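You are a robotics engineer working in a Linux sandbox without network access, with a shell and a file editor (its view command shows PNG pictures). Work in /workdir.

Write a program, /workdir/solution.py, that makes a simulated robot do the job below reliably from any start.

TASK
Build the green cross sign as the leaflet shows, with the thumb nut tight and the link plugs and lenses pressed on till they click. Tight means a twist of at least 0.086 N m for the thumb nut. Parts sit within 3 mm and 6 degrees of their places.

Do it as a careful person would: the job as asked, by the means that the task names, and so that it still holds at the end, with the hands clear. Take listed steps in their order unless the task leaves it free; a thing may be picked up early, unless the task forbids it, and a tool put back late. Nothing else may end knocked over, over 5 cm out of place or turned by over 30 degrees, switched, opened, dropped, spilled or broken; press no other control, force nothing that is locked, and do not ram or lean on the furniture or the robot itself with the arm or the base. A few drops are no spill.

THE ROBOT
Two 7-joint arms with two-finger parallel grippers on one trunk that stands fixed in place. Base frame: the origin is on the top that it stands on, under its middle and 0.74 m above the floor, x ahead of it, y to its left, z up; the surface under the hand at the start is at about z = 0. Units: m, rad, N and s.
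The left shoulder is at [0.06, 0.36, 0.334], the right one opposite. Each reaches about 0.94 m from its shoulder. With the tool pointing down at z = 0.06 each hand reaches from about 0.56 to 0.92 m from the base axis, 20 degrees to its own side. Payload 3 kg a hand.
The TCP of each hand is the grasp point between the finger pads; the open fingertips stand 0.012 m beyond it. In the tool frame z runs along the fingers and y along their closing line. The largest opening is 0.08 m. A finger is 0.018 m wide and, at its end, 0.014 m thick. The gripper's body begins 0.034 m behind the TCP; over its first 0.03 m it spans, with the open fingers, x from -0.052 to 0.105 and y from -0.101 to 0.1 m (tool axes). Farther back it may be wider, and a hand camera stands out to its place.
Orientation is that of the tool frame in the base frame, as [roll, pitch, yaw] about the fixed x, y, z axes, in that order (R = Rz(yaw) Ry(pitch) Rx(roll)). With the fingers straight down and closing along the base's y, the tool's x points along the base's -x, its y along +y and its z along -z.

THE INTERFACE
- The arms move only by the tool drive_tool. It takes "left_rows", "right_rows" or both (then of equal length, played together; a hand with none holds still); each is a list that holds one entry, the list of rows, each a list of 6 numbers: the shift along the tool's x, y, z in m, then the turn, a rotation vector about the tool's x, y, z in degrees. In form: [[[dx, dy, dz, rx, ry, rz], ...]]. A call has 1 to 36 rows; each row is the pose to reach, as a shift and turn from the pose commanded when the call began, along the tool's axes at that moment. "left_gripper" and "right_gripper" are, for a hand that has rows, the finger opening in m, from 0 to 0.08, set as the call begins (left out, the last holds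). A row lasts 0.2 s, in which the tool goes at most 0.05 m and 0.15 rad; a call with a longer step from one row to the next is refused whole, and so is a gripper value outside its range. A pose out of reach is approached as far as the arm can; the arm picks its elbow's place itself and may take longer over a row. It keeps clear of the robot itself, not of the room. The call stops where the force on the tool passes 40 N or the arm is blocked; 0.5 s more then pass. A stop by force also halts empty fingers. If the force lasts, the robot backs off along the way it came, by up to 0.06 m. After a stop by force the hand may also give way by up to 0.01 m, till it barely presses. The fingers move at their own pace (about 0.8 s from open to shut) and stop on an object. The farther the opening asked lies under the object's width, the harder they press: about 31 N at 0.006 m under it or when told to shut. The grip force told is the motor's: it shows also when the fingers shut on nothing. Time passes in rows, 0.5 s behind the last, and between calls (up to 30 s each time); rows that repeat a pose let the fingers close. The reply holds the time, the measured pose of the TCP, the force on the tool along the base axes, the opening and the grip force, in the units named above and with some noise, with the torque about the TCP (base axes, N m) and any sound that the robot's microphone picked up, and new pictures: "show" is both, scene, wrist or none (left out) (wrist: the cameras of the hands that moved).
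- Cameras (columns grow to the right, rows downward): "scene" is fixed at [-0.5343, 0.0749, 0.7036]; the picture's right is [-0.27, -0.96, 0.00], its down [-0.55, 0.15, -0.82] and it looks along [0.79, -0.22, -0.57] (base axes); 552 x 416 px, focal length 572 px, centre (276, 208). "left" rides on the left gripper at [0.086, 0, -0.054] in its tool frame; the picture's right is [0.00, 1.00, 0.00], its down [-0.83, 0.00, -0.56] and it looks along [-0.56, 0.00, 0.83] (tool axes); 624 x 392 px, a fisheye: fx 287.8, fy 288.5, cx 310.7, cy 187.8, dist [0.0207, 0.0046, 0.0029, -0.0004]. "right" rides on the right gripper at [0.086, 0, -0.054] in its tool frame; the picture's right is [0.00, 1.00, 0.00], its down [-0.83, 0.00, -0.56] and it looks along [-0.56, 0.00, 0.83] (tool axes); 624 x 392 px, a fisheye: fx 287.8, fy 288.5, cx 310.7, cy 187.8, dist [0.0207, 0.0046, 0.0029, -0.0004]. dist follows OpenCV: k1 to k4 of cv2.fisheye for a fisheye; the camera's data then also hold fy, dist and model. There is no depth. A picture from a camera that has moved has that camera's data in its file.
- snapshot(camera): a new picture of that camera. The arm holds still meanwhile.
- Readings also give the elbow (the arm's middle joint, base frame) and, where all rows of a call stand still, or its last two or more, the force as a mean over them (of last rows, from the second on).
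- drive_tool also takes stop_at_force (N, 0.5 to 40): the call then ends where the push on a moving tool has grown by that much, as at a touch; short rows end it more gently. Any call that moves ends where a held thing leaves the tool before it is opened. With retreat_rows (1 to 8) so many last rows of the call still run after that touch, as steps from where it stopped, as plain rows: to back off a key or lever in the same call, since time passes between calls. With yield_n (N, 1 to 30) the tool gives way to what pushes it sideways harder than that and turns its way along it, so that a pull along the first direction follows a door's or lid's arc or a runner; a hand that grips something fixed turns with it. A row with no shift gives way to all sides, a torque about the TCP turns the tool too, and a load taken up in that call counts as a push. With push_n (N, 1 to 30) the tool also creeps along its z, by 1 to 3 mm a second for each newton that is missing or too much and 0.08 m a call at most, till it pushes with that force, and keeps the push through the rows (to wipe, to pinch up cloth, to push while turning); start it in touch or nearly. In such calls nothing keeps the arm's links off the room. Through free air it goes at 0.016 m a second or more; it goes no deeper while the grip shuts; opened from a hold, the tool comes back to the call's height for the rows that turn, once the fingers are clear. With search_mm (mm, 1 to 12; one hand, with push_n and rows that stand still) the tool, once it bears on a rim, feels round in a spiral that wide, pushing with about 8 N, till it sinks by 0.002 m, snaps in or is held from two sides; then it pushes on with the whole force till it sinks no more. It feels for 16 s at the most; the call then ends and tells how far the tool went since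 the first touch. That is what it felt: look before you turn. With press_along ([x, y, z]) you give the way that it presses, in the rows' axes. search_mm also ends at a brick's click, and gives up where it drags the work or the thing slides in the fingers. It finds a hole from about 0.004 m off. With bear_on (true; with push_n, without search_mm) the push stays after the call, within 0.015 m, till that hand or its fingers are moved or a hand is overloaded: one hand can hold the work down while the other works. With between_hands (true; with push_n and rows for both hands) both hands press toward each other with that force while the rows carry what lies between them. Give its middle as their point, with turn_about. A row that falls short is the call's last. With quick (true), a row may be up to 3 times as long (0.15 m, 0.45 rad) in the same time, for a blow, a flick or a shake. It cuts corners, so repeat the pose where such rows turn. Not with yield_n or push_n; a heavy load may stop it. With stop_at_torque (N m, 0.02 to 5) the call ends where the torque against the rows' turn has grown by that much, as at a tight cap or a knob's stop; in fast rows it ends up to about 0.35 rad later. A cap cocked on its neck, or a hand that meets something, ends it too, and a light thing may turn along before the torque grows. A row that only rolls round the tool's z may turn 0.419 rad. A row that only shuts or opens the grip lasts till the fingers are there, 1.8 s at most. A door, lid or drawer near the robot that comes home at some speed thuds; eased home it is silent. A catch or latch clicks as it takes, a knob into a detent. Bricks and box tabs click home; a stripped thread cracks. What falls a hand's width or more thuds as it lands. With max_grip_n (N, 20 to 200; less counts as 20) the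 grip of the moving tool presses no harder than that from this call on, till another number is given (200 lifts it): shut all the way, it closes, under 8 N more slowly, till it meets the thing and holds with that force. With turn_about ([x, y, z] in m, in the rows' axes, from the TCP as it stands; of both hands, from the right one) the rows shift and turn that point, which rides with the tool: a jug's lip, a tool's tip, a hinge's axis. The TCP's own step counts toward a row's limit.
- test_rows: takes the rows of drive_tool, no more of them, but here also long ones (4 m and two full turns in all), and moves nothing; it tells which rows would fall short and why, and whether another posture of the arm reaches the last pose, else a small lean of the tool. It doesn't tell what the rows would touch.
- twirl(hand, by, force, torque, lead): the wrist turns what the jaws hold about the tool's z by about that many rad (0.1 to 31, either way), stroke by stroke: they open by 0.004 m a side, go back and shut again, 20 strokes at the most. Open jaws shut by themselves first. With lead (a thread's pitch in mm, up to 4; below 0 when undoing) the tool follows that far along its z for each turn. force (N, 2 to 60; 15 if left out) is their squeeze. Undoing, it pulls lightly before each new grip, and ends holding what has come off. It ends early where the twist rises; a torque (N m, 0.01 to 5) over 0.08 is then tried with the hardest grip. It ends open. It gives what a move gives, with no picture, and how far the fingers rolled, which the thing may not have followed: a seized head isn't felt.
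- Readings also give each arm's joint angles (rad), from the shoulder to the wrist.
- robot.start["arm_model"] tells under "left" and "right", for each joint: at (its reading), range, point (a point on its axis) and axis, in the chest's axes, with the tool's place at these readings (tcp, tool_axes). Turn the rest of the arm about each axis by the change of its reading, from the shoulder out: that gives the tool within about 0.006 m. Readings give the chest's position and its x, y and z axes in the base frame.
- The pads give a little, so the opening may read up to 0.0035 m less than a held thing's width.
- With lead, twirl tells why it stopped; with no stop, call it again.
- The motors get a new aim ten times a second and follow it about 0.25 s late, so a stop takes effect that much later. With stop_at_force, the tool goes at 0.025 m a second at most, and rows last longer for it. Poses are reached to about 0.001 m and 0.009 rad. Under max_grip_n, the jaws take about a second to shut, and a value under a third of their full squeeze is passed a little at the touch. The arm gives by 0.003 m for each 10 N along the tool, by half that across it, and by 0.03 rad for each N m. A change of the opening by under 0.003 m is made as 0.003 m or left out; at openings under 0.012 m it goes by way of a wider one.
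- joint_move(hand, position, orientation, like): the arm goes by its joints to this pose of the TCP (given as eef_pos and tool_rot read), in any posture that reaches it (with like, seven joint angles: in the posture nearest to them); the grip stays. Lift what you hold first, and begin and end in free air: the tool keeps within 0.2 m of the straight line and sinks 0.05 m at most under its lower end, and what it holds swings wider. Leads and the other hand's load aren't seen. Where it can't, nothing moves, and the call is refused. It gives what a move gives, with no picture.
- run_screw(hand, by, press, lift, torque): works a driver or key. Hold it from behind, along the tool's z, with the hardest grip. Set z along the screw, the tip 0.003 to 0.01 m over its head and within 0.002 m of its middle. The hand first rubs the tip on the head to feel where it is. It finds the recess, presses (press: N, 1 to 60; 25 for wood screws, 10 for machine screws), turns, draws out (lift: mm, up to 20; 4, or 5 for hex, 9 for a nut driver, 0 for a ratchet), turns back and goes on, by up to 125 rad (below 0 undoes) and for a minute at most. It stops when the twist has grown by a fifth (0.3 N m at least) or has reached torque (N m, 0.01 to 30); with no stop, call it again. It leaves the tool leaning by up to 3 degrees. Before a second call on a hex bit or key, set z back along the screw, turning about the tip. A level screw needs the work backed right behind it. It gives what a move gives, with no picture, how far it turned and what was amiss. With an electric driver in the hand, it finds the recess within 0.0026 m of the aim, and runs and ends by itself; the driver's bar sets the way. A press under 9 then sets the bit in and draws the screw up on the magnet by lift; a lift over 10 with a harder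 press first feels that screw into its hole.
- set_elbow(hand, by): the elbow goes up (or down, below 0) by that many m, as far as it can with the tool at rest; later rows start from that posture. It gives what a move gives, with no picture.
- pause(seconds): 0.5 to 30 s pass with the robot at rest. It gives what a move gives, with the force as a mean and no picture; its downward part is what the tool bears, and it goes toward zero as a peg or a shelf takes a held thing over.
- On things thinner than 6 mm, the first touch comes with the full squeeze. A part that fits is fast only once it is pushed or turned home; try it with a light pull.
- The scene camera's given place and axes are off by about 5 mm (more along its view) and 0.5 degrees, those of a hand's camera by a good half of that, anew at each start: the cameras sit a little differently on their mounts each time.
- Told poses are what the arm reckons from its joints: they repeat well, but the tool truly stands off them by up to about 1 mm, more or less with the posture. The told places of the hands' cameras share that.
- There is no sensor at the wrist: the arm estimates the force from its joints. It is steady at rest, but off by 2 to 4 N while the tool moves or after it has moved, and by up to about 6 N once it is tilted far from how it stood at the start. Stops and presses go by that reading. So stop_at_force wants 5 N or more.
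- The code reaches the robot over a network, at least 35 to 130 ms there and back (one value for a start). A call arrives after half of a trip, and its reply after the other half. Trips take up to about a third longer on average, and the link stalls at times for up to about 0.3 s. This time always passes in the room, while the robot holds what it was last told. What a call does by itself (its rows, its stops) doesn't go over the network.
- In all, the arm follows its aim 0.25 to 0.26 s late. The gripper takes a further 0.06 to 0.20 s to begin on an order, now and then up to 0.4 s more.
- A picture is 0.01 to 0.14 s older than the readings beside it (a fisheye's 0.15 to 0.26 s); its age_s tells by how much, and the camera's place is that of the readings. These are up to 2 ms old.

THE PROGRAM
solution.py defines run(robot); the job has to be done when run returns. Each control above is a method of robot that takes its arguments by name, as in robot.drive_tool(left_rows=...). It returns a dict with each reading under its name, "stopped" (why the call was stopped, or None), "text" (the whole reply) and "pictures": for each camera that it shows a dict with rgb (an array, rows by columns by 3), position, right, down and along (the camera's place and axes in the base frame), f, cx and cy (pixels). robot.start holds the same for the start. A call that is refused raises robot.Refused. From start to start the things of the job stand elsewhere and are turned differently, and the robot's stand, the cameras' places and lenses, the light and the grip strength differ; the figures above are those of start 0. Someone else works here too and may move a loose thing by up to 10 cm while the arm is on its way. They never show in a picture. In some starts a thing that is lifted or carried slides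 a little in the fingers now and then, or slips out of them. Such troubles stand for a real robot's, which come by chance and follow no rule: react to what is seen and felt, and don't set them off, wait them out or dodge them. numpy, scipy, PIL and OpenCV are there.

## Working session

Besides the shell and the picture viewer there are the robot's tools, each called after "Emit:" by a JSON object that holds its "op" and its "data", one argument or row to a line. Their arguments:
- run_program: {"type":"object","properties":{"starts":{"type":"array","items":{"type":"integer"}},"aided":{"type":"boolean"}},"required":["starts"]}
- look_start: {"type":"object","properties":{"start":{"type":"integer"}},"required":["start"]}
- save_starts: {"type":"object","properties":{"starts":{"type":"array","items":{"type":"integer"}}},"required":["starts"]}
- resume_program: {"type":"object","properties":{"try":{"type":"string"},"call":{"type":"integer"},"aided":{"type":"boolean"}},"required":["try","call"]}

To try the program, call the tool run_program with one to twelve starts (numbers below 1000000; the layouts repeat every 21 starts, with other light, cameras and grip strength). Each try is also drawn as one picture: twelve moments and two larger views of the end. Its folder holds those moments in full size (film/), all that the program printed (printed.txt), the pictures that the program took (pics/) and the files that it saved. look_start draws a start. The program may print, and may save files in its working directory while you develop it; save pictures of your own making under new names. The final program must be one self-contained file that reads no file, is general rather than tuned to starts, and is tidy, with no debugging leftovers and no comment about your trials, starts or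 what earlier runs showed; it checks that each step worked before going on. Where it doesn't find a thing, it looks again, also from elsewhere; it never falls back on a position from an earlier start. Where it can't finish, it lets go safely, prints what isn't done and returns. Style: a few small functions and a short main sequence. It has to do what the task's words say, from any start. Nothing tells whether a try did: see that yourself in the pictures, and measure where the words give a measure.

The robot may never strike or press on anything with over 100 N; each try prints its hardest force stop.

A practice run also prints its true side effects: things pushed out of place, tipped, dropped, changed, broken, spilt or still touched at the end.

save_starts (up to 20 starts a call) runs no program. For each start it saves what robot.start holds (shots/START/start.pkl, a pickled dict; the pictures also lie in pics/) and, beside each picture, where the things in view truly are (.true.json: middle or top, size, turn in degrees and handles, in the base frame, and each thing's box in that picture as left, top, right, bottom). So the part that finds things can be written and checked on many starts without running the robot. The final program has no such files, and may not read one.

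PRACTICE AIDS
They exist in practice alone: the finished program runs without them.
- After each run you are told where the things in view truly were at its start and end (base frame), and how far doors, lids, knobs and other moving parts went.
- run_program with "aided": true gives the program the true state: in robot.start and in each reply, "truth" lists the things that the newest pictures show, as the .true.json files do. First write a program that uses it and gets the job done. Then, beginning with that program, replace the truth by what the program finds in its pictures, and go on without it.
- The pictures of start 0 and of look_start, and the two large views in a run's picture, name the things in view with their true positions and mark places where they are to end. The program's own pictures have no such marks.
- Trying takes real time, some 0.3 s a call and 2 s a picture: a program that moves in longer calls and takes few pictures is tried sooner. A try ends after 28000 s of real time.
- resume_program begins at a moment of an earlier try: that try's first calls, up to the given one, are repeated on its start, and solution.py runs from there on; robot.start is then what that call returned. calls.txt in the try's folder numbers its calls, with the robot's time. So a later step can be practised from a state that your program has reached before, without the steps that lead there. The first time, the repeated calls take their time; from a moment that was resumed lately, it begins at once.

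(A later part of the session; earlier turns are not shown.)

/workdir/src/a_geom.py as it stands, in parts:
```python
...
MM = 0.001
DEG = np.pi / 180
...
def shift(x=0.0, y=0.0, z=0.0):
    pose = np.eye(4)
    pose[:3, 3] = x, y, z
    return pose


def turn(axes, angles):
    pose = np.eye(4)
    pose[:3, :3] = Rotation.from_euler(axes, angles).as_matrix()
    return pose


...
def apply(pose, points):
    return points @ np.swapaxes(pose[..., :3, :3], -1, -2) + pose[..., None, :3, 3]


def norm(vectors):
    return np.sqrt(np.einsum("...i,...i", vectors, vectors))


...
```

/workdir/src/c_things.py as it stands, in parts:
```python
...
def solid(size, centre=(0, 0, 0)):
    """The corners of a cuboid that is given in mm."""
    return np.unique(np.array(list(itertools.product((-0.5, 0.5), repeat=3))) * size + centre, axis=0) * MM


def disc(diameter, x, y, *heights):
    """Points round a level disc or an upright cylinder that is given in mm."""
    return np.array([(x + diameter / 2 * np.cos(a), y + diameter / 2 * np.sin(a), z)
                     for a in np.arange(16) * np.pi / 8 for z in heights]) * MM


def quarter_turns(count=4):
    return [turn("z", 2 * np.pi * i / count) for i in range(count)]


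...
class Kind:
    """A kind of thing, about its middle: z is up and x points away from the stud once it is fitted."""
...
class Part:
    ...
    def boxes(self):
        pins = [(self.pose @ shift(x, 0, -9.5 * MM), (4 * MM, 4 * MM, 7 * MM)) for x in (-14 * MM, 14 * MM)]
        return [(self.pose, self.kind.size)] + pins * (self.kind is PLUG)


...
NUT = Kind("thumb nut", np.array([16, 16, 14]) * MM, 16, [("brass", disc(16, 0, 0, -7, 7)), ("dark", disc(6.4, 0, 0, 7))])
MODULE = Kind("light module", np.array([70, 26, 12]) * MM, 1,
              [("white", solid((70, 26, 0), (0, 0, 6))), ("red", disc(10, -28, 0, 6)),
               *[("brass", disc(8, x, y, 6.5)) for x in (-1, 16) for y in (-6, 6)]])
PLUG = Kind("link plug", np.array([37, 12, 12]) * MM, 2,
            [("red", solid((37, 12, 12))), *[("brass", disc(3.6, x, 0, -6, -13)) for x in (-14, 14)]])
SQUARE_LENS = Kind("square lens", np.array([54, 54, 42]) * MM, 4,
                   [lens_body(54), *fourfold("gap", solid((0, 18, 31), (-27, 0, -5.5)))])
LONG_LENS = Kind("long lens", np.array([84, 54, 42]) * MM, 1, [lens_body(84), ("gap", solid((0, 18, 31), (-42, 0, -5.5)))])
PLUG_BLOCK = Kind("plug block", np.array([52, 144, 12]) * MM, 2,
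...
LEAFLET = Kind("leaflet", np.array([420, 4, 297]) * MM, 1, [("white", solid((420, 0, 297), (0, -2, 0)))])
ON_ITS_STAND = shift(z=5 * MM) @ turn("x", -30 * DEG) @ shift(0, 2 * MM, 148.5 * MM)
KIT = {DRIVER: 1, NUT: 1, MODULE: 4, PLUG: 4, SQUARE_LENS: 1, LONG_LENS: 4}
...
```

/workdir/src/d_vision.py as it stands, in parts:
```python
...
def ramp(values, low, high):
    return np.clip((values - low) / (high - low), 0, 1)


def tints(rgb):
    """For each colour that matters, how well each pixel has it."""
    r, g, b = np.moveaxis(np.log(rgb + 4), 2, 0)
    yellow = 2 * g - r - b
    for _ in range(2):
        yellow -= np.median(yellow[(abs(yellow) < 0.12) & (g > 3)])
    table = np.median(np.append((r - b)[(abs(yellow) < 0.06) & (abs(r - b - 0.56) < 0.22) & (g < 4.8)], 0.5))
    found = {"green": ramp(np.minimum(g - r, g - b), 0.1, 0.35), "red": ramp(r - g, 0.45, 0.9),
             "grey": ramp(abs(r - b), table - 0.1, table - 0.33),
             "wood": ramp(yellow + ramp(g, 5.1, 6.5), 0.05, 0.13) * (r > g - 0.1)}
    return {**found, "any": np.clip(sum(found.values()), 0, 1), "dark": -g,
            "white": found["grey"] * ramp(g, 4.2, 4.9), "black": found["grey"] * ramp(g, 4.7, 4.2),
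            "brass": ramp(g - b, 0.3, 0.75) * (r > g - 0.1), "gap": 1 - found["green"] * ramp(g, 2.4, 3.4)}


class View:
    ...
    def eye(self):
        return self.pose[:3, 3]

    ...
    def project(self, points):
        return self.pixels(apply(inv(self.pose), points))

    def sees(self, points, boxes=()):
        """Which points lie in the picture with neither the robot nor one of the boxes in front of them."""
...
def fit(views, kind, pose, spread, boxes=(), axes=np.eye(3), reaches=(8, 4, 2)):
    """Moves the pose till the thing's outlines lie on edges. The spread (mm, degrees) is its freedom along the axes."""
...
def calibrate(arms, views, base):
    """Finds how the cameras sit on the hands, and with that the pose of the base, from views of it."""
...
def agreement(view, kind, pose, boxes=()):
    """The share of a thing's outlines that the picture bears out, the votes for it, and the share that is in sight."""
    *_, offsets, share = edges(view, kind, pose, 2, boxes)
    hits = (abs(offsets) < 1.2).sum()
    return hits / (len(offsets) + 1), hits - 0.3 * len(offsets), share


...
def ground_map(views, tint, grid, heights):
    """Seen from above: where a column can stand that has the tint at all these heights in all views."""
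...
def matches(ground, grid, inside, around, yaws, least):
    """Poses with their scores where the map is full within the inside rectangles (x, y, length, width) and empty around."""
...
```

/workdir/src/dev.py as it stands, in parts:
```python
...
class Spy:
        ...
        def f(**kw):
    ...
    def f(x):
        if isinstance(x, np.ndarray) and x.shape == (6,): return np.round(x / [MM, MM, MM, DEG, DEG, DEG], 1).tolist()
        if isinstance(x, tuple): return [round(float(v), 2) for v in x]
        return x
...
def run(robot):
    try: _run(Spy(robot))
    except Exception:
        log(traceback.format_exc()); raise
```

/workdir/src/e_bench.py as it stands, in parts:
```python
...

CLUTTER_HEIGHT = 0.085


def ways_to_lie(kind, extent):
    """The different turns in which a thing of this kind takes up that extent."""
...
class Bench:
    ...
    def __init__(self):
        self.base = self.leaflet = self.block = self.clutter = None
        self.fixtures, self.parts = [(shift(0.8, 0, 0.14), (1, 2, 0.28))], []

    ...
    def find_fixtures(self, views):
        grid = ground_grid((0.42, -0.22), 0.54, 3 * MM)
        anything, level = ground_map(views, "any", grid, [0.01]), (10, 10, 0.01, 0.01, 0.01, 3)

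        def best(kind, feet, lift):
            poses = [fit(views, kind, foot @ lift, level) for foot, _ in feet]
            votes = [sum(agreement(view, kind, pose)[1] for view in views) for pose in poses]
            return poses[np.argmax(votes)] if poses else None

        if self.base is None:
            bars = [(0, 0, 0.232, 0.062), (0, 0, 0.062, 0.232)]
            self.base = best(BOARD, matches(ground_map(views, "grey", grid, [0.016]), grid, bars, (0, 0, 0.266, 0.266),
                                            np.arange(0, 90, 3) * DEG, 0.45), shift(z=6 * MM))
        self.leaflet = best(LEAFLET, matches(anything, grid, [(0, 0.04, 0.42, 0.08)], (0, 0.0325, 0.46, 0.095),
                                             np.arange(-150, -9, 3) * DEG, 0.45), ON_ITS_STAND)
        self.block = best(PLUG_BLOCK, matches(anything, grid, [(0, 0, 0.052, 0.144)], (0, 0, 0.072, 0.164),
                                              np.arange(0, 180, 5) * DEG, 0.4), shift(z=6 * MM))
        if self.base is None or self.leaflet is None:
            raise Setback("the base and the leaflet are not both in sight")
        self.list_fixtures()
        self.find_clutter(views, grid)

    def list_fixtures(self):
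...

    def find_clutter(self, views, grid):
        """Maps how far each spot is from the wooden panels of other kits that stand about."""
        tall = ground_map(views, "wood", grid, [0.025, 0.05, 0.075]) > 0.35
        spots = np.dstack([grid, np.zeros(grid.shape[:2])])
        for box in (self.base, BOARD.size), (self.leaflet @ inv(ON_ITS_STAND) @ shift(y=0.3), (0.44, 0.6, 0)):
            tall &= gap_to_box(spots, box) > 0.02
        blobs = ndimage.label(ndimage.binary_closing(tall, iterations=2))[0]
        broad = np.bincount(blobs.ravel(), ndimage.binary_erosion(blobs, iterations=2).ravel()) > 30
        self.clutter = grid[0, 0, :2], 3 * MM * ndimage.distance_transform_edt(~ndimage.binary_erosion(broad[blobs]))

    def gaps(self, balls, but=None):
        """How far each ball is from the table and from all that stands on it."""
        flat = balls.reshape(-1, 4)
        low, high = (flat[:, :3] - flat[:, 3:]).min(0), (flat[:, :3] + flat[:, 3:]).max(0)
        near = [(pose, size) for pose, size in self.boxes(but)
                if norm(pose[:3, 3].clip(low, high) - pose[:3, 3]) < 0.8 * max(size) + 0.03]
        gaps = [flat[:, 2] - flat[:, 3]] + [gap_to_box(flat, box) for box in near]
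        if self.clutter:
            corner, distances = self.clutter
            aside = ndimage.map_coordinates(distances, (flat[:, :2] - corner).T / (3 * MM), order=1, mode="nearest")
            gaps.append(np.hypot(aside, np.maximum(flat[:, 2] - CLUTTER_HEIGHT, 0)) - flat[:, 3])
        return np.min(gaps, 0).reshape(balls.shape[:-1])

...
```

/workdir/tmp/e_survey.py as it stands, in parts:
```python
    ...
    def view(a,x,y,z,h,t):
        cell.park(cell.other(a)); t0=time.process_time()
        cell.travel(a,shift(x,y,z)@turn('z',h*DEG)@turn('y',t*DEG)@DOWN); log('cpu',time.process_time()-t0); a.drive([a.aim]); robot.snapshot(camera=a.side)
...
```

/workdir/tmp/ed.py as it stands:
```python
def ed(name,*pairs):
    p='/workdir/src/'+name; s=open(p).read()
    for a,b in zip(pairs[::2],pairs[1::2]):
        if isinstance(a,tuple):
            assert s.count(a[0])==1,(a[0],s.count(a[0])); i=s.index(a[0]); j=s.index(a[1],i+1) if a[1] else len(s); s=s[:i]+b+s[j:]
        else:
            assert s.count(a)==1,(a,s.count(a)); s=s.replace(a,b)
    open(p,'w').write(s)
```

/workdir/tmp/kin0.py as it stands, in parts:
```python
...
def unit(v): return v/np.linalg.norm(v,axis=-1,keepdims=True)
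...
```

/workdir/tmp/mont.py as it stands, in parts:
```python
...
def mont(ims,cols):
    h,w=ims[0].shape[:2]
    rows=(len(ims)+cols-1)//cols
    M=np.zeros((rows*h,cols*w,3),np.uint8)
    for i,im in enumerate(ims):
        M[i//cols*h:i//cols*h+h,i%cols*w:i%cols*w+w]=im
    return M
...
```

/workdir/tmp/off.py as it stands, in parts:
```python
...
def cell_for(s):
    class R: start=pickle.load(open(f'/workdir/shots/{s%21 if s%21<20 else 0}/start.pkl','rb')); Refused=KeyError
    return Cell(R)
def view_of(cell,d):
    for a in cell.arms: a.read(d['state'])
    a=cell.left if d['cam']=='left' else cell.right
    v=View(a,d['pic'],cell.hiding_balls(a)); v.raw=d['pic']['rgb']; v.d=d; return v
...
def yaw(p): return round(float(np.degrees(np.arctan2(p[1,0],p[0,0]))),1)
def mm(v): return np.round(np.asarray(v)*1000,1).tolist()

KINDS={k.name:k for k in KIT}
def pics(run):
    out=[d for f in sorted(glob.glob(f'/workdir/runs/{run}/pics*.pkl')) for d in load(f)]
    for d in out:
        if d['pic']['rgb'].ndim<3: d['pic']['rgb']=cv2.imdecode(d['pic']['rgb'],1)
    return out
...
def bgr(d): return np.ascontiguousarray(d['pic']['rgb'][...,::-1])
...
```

View /workdir/tmp/a.png

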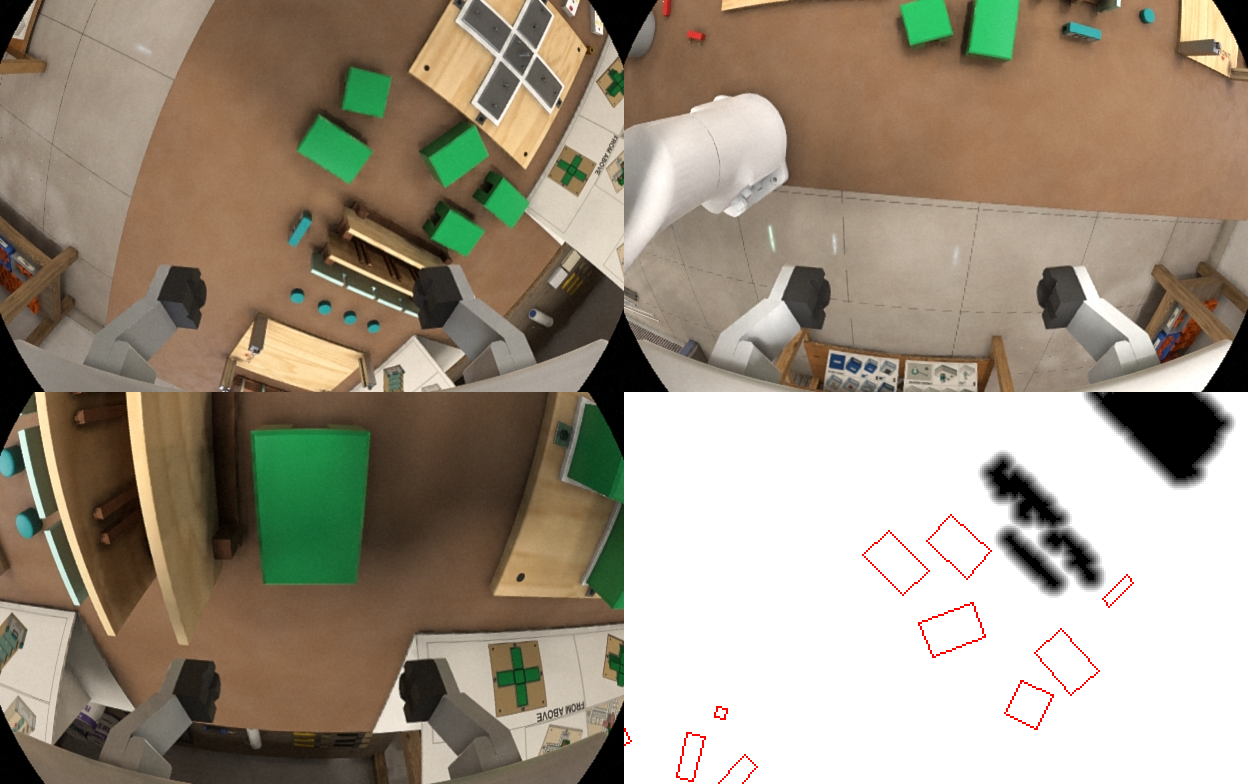

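```bash
cd /workdir && cat > tmp/t.py <<'E'
from ed import ed
ed('c_things.py',
'(4 * MM, 4 * MM, 7 * MM)','(4 * MM, 4 * MM, 9 * MM)',
'def disc(diameter','''def rounded(size, radius):
    """Points round a cuboid with rounded edges that is given in mm."""
    ball = unit(np.array(list(itertools.product((-1, 0, 1), repeat=3)))) * radius * MM
    return (solid(np.array(size) - 2 * radius)[:, None] + ball).reshape(-1, 3)


def disc(diameter''',
('MODULE = Kind','SQUARE_LENS = '),'''MODULE = Kind("light module", np.array([70, 26, 12]) * MM, 1,
              [("white", solid((70, 26, 0), (0, 0, 6))), ("red", disc(10.4, -28, 0, 6.3)),
               *[("dark", disc(5.6, x, 0, 6)) for x in (-11, 27)],
               *[("brass", disc(9, x, y, 6.3)) for x in (-0.5, 16.3) for y in (-6.2, 6.2)]])
PLUG = Kind("link plug", np.array([37, 12, 10]) * MM, 2,
            [("red", rounded((37, 12, 10), 0.8)),
             *[("brass", np.vstack([disc(4, x, 0, -5, -11.5), disc(2, x, 0, -14)])) for x in (-14, 14)]])
''',
'ON_ITS_STAND = ','''PANEL = Kind("panel of another kit", np.array([230, 11, 84]) * MM, 2, [("light", solid((230, 11, 0), (0, 0, 42)))])
ON_ITS_STAND = ''')
ed('d_vision.py','"dark": -g,','"dark": -g, "light": g,')
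ed('e_bench.py','''CLUTTER_HEIGHT = 0.085


''','','self.block = self.clutter = None','self.block = self.panel = None',
('        def best(kind','        if self.base is None:'),'''        def found(kind, feet, lift):
            poses = [fit(views, kind, foot @ lift, level) for foot, _ in feet]
            return [(sum(agreement(view, kind, pose)[1] for view in views), pose) for pose in poses]

        def best(kind, feet, lift):
            return max(found(kind, feet, lift), key=lambda pair: pair[0], default=(0, None))[1]

''',
'''        self.list_fixtures()
        self.find_clutter(views, grid)
''','''        panels = found(PANEL, matches(ground_map(views, "wood", grid, PANEL.size[2:]), grid, [(0, 0, *PANEL.size[:2])],
                                      (0, 0, 0.25, 0.035), np.arange(0, 180, 1.5) * DEG, 0.2), shift(z=PANEL.size[2] / 2))
        self.PANELS = panels
        panels = [pose @ half for votes, pose in panels if votes > 30 for half in quarter_turns(2)]
        self.panel = min(panels, key=lambda pose: norm((pose @ shift(y=-0.1) - self.base)[:2, 3]), default=None)
        self.list_fixtures()
''',
('\n    def find_clutter','    def gaps'),'''        if self.panel is not None:
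            self.fixtures += [(self.panel @ shift(0, 0.054), (0.236, 0.124, 0.088)),
                              (self.panel @ shift(0, 0.04, -0.025), (0.15, 0.13, 0.034)),
                              (self.panel @ shift(0, 0.12, -0.025), (0.34, 0.2, 0.034))]

''',
('        if self.clutter:','        return np.min(gaps, 0)'),'')
E
python3 tmp/t.py; cat > tmp/t.py <<'E'
from off import *
print({(t['name'],tuple(t['centre']),tuple(t['size']),t['yaw']) for d in pics('015_start0') for t in d['truth'] if t['name'] not in KINDS and 'centre' in t and norm(np.array(t['centre'][:2])-(.5,-.4))<.4})
def one(run):
    D=pics(run)[:11]; s=int(run.split('start')[1]); c=cell_for(s); b=c.bench; V=[view_of(c,d) for d in D]; t=time.time()
    b.find_fixtures([v for v in V if v.eye[2]>.3]); pre=b.panel
    b.base=calibrate(c.arms,V,b.base); b.find_fixtures(V)
    return run,round(time.time()-t),pre is not None and mm(pre[:2,3]),mm(b.panel[:2,3]),yaw(b.panel),[(round(v),*np.round(mm(p[:2,3])).tolist()) for v,p in b.PANELS]
from multiprocessing import Pool
for r in Pool(2).imap(one,[f'015_start{s}' for s in (0,1,10)]+[f'011_start{s}' for s in (2,12,15,16,18)]): print(*r)
E
OMP_NUM_THREADS=1 python3 tmp/t.py
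```

```text
{('label clip', (0.543, -0.567, 0.014), (0.05, 0.014, 0.027), -45.0), ('side panel', (0.638, -0.446, 0.046), (0.23, 0.011, 0.074), 45.0), ('side panel', (0.61, -0.418, 0.046), (0.23, 0.011, 0.074), -135.0)}
015_start0 8 False [607.2, -413.5] -135.0 [(-17, 962.0, -385.0), (53, 607.0, -414.0), (11, 834.0, -663.0), (-2, 807.0, 323.0), (-8, 945.0, -745.0), (-14, 883.0, -531.0)]
015_start1 8 [606.8, -420.6] [605.7, -414.8] -135.2 [(-5, 941.0, -742.0), (112, 606.0, -415.0), (-52, 643.0, -13.0), (0, -72.0, -563.0), (-9, 952.0, -393.0), (-6, 25.0, 211.0), (11, 863.0, -634.0), (-22, 854.0, 222.0)]
015_start10 8 [609.5, -417.4] [605.6, -414.2] -135.1 [(-4, 941.0, -747.0), (91, 606.0, -414.0), (12, 829.0, -665.0), (-10, 942.0, -390.0), (-18, 838.0, 234.0), (-13, 883.0, -531.0), (-11, 74.0, 194.0), (-18, 961.0, -90.0)]
011_start2 7 False [606.6, -412.6] -135.1 [(51, 607.0, -413.0), (7, 836.0, -659.0), (-19, 914.0, -533.0)]
011_start12 7 False [606.4, -413.3] -135.1 [(-7, 941.0, -749.0), (54, 606.0, -413.0), (-7, 874.0, -617.0), (-23, 720.0, -636.0)]
011_start15 7 [602.3, -417.3] [631.7, -454.7] -136.8 [(-3, 942.0, -742.0), (55, 632.0, -455.0), (-8, 796.0, 290.0), (-48, 650.0, -29.0), (4, -96.0, -562.0), (-17, 919.0, -538.0), (-14, 129.0, 314.0), (-16, 808.0, -679.0)]multiprocessing.pool.RemoteTraceback: 
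"""
Traceback (most recent call last):
  File "/workdir/tmp/t.py", line 7, in one
    return run,round(time.time()-t),pre is not None and mm(pre[:2,3]),mm(b.panel[:2,3]),yaw(b.panel),[(round(v),*np.round(mm(p[:2,3])).tolist()) for v,p in b.PANELS]
                                                                         ~~~~~~~^^^^^^
TypeError: 'NoneType' object is not subscriptable
"""

The above exception was the direct cause of the following exception:

Traceback (most recent call last):
  File "/workdir/tmp/t.py", line 9, in <module>
    for r in Pool(2).imap(one,[f'015_start{s}' for s in (0,1,10)]+[f'011_start{s}' for s in (2,12,15,16,18)]): print(*r)
             ~~~~~~~~~~~~^^^^^^^^^^^^^^^^^^^^^^^^^^^^^^^^^^^^^^^^^^^^^^^^^^^^^^^^^^^^^^^^^^^^^^^^^^^^^^^^^^^^
TypeError: 'NoneType' object is not subscriptable
```

```bash
cd /workdir && cat > tmp/t.py <<'E'
from off import *
def one(run):
    D=pics(run)[:11]; s=int(run.split('start')[1]); c=cell_for(s); b=c.bench; V=[view_of(c,d) for d in D]
    b.find_fixtures([v for v in V if v.eye[2]>.3]); b.base=calibrate(c.arms,V,b.base)
    pickle.dump((b.base,[a.mount for a in c.arms]),open(f'tmp/cal_{run}.pkl','wb'))
    F=shift(.61,-.418,.084)@turn('z',-135*DEG); U,W=np.meshgrid(np.arange(-.15,.15,.001),np.arange(.11,-.05,-.001)); P=apply(F,np.stack([U,W,U*0],-1))
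    V=sorted(V,key=lambda v:-v.sees(P.reshape(-1,3)[::7]).mean()/norm(v.eye-F[:3,3]))[:6]
    return [cv2.remap(bgr(v.d),v.project(P).astype(np.float32),None,cv2.INTER_CUBIC) for v in V]
from multiprocessing import Pool
cv2.imwrite('tmp/a.png',mont(sum(Pool(2).map(one,[f'015_start{s}' for s in (0,1,10)]+[f'011_start{s}' for s in (2,15,16)]),[]),6))
E
OMP_NUM_THREADS=1 python3 tmp/t.py
```

```text
(no output)
```

View /workdir/tmp/a.png

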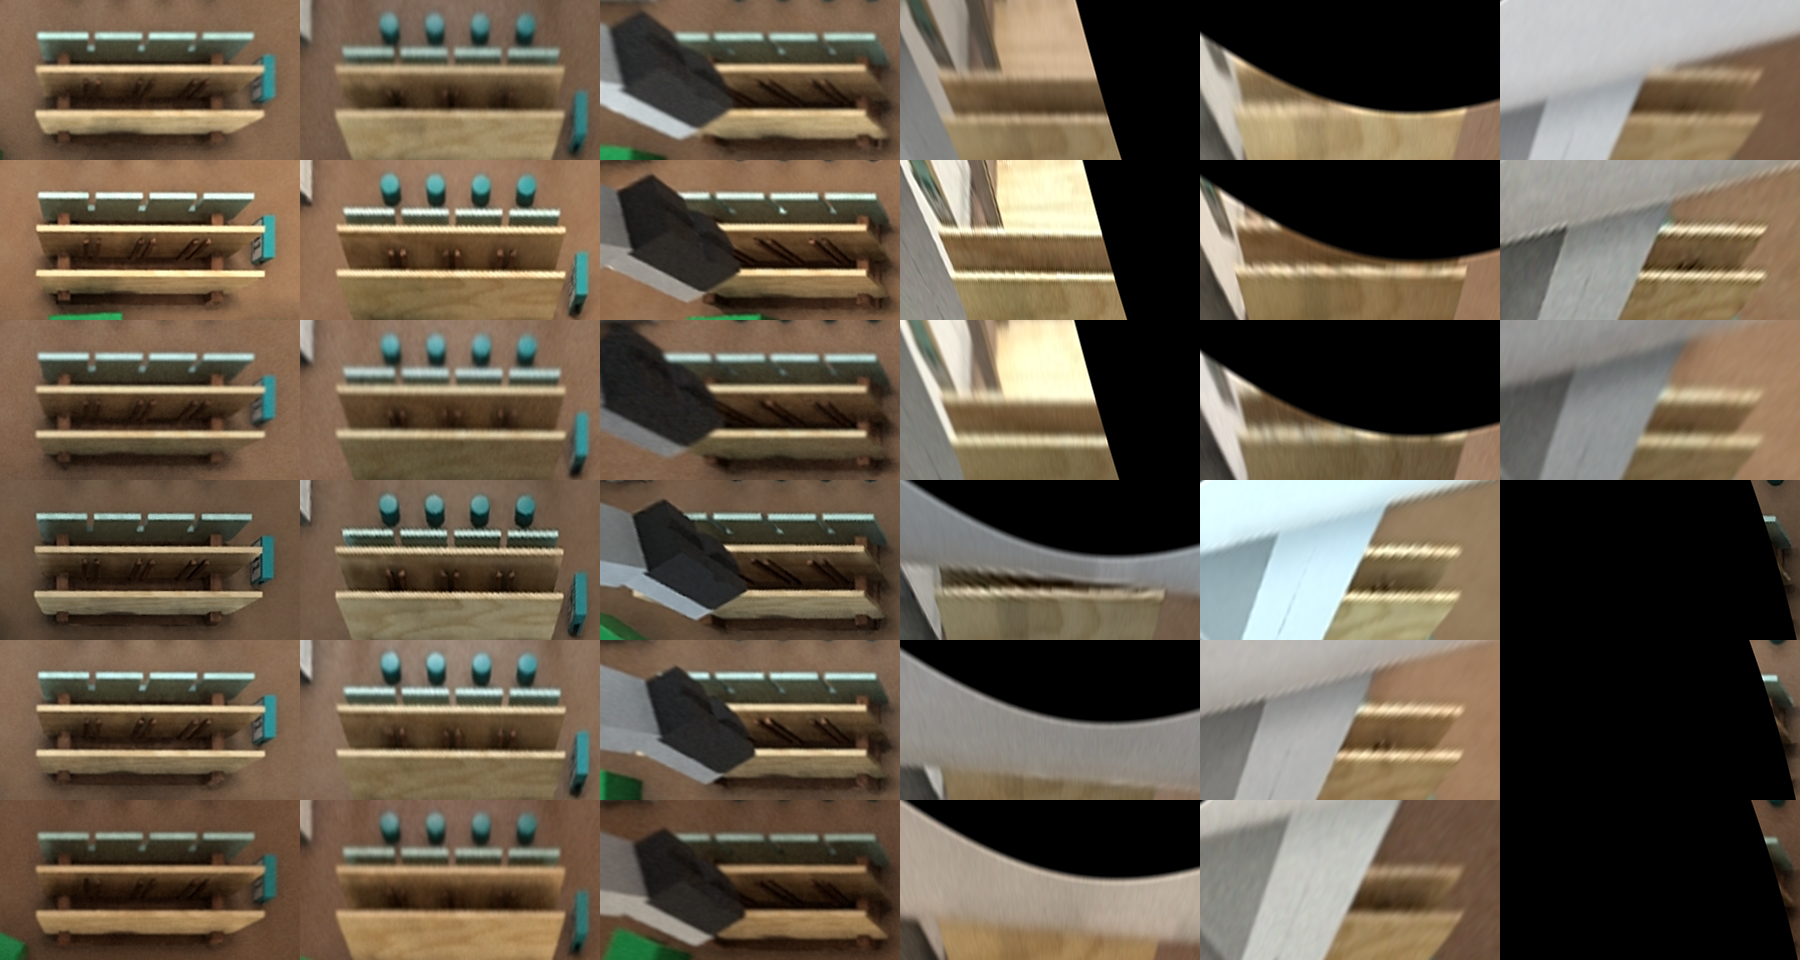

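```bash
cd /workdir && cat > tmp/t.py <<'E'
from ed import ed
ed('c_things.py',('PANEL = ','ON_ITS_STAND'),'''RACK = Kind("rack of another kit", np.array([234, 58, 84]) * MM, 2, [("light", solid((226, 7, 0), (0, y, 42))) for y in (-22, 22)])
''')
ed('d_vision.py','"light": g,','"light": ramp(g - cv2.GaussianBlur(g, (0, 0), 6), -0.2, 0.4),')
ed('e_bench.py','self.block = self.panel = None','self.block = self.rack = None',
('        def found(kind','        if self.base is None:'),'''        def best(kind, feet, lift):
            poses = [fit(views, kind, foot @ lift, level) for foot, _ in feet]
            votes = [sum(agreement(view, kind, pose)[1] for view in views) for pose in poses]
            self.PANELS = [(v, f[1], p) for v, f, p in zip(votes, feet, poses)]
            return poses[np.argmax(votes)] if poses else None

''',
('        panels = found(PANEL','        self.list_fixtures()\n\n'),'''        edges_on_top = np.mean([ground_map([view], "light", grid, RACK.size[2:]) for view in views if view.eye[2] > 0.3], 0)
        self.rack = best(RACK, matches(edges_on_top, grid, [(0, y, 0.226, 0.009) for y in (-0.022, 0.022)],
                                       (0, 0, 0.25, 0.08), np.arange(-180, 0, 1.5) * DEG, 0.06), shift(z=RACK.size[2] / 2))
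''',
('        if self.panel is not None:','\n    def gaps'),'''        if self.rack is not None:
            self.fixtures += [(self.rack @ shift(0, 0.025), RACK.size + [0, 0.05, 0.004]),
                              (self.rack @ shift(0, 0, -0.025), (0.172, 0.096, 0.032)),
                              (self.rack @ shift(0, 0.1, -0.025), (0.34, 0.2, 0.032))]
''')
E
python3 tmp/t.py; cat > tmp/t.py <<'E'
from off import *
def one(run):
    D=pics(run)[:11]; s=int(run.split('start')[1]); c=cell_for(s); b=c.bench; V=[view_of(c,d) for d in D]; t=time.time()
    b.find_fixtures([v for v in V if v.eye[2]>.3]); pre=b.rack
    b.base=calibrate(c.arms,V,b.base); b.find_fixtures(V)
    return run,round(time.time()-t),pre is not None and mm(pre[:2,3]),b.rack is not None and (mm(b.rack[:2,3]),yaw(b.rack)),[(round(v),round(float(sc),2),*np.round(mm(p[:2,3])).astype(int).tolist()) for v,sc,p in b.PANELS][:4]
from multiprocessing import Pool
for r in Pool(2).imap(one,[f'015_start{s}' for s in (0,1,10)]+[f'011_start{s}' for s in (2,12,15,16,18)]): print(*r)
E
OMP_NUM_THREADS=1 python3 tmp/t.py
```

```text
015_start0 8 [623.4, -434.7] ([624.7, -430.6], -134.9) [(295, 0.22, 625, -431), (15, 0.1, 526, -530), (-25, 0.08, 714, -555), (-168, 0.08, 460, -2)]
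015_start1 8 [620.4, -435.3] ([622.8, -432.7], -135.2) [(400, 0.24, 623, -433), (29, 0.12, 525, -529), (-11, 0.09, 714, -555), (-374, 0.08, 373, -101)]
015_start10 8 [623.9, -432.3] ([622.2, -432.2], -135.1) [(318, 0.25, 622, -432), (30, 0.12, 527, -528), (36, 0.08, 714, -340), (-395, 0.08, 357, -178)]
011_start2 7 [623.6, -428.1] ([624.6, -429.6], -135.1) [(294, 0.23, 625, -430), (25, 0.12, 528, -526), (-3, 0.1, 715, -554), (-175, 0.08, 378, -92)]
011_start12 7 [627.1, -431.3] ([622.7, -431.8], -135.0) [(304, 0.23, 623, -432), (21, 0.11, 528, -526), (-9, 0.08, 714, -552), (16, 0.07, 717, -338)]
011_start15 7 [620.9, -433.4] ([624.3, -431.4], -135.2) [(271, 0.25, 624, -431), (13, 0.12, 527, -528), (-8, 0.09, 717, -554), (-162, 0.09, 375, -98)]
011_start16 7 [620.6, -428.6] ([624.2, -430.6], -135.0) [(252, 0.24, 624, -431), (3, 0.12, 527, -527), (-157, 0.08, 375, -96), (-28, 0.08, 715, -554)]
011_start18 7 [336.2, -646.4] ([334.6, -646.0], -180.0) [(282, 0.15, 335, -646), (-210, 0.07, 463, -179), (-57, 0.07, 460, -322), (-36, 0.06, 635, 149)]
```

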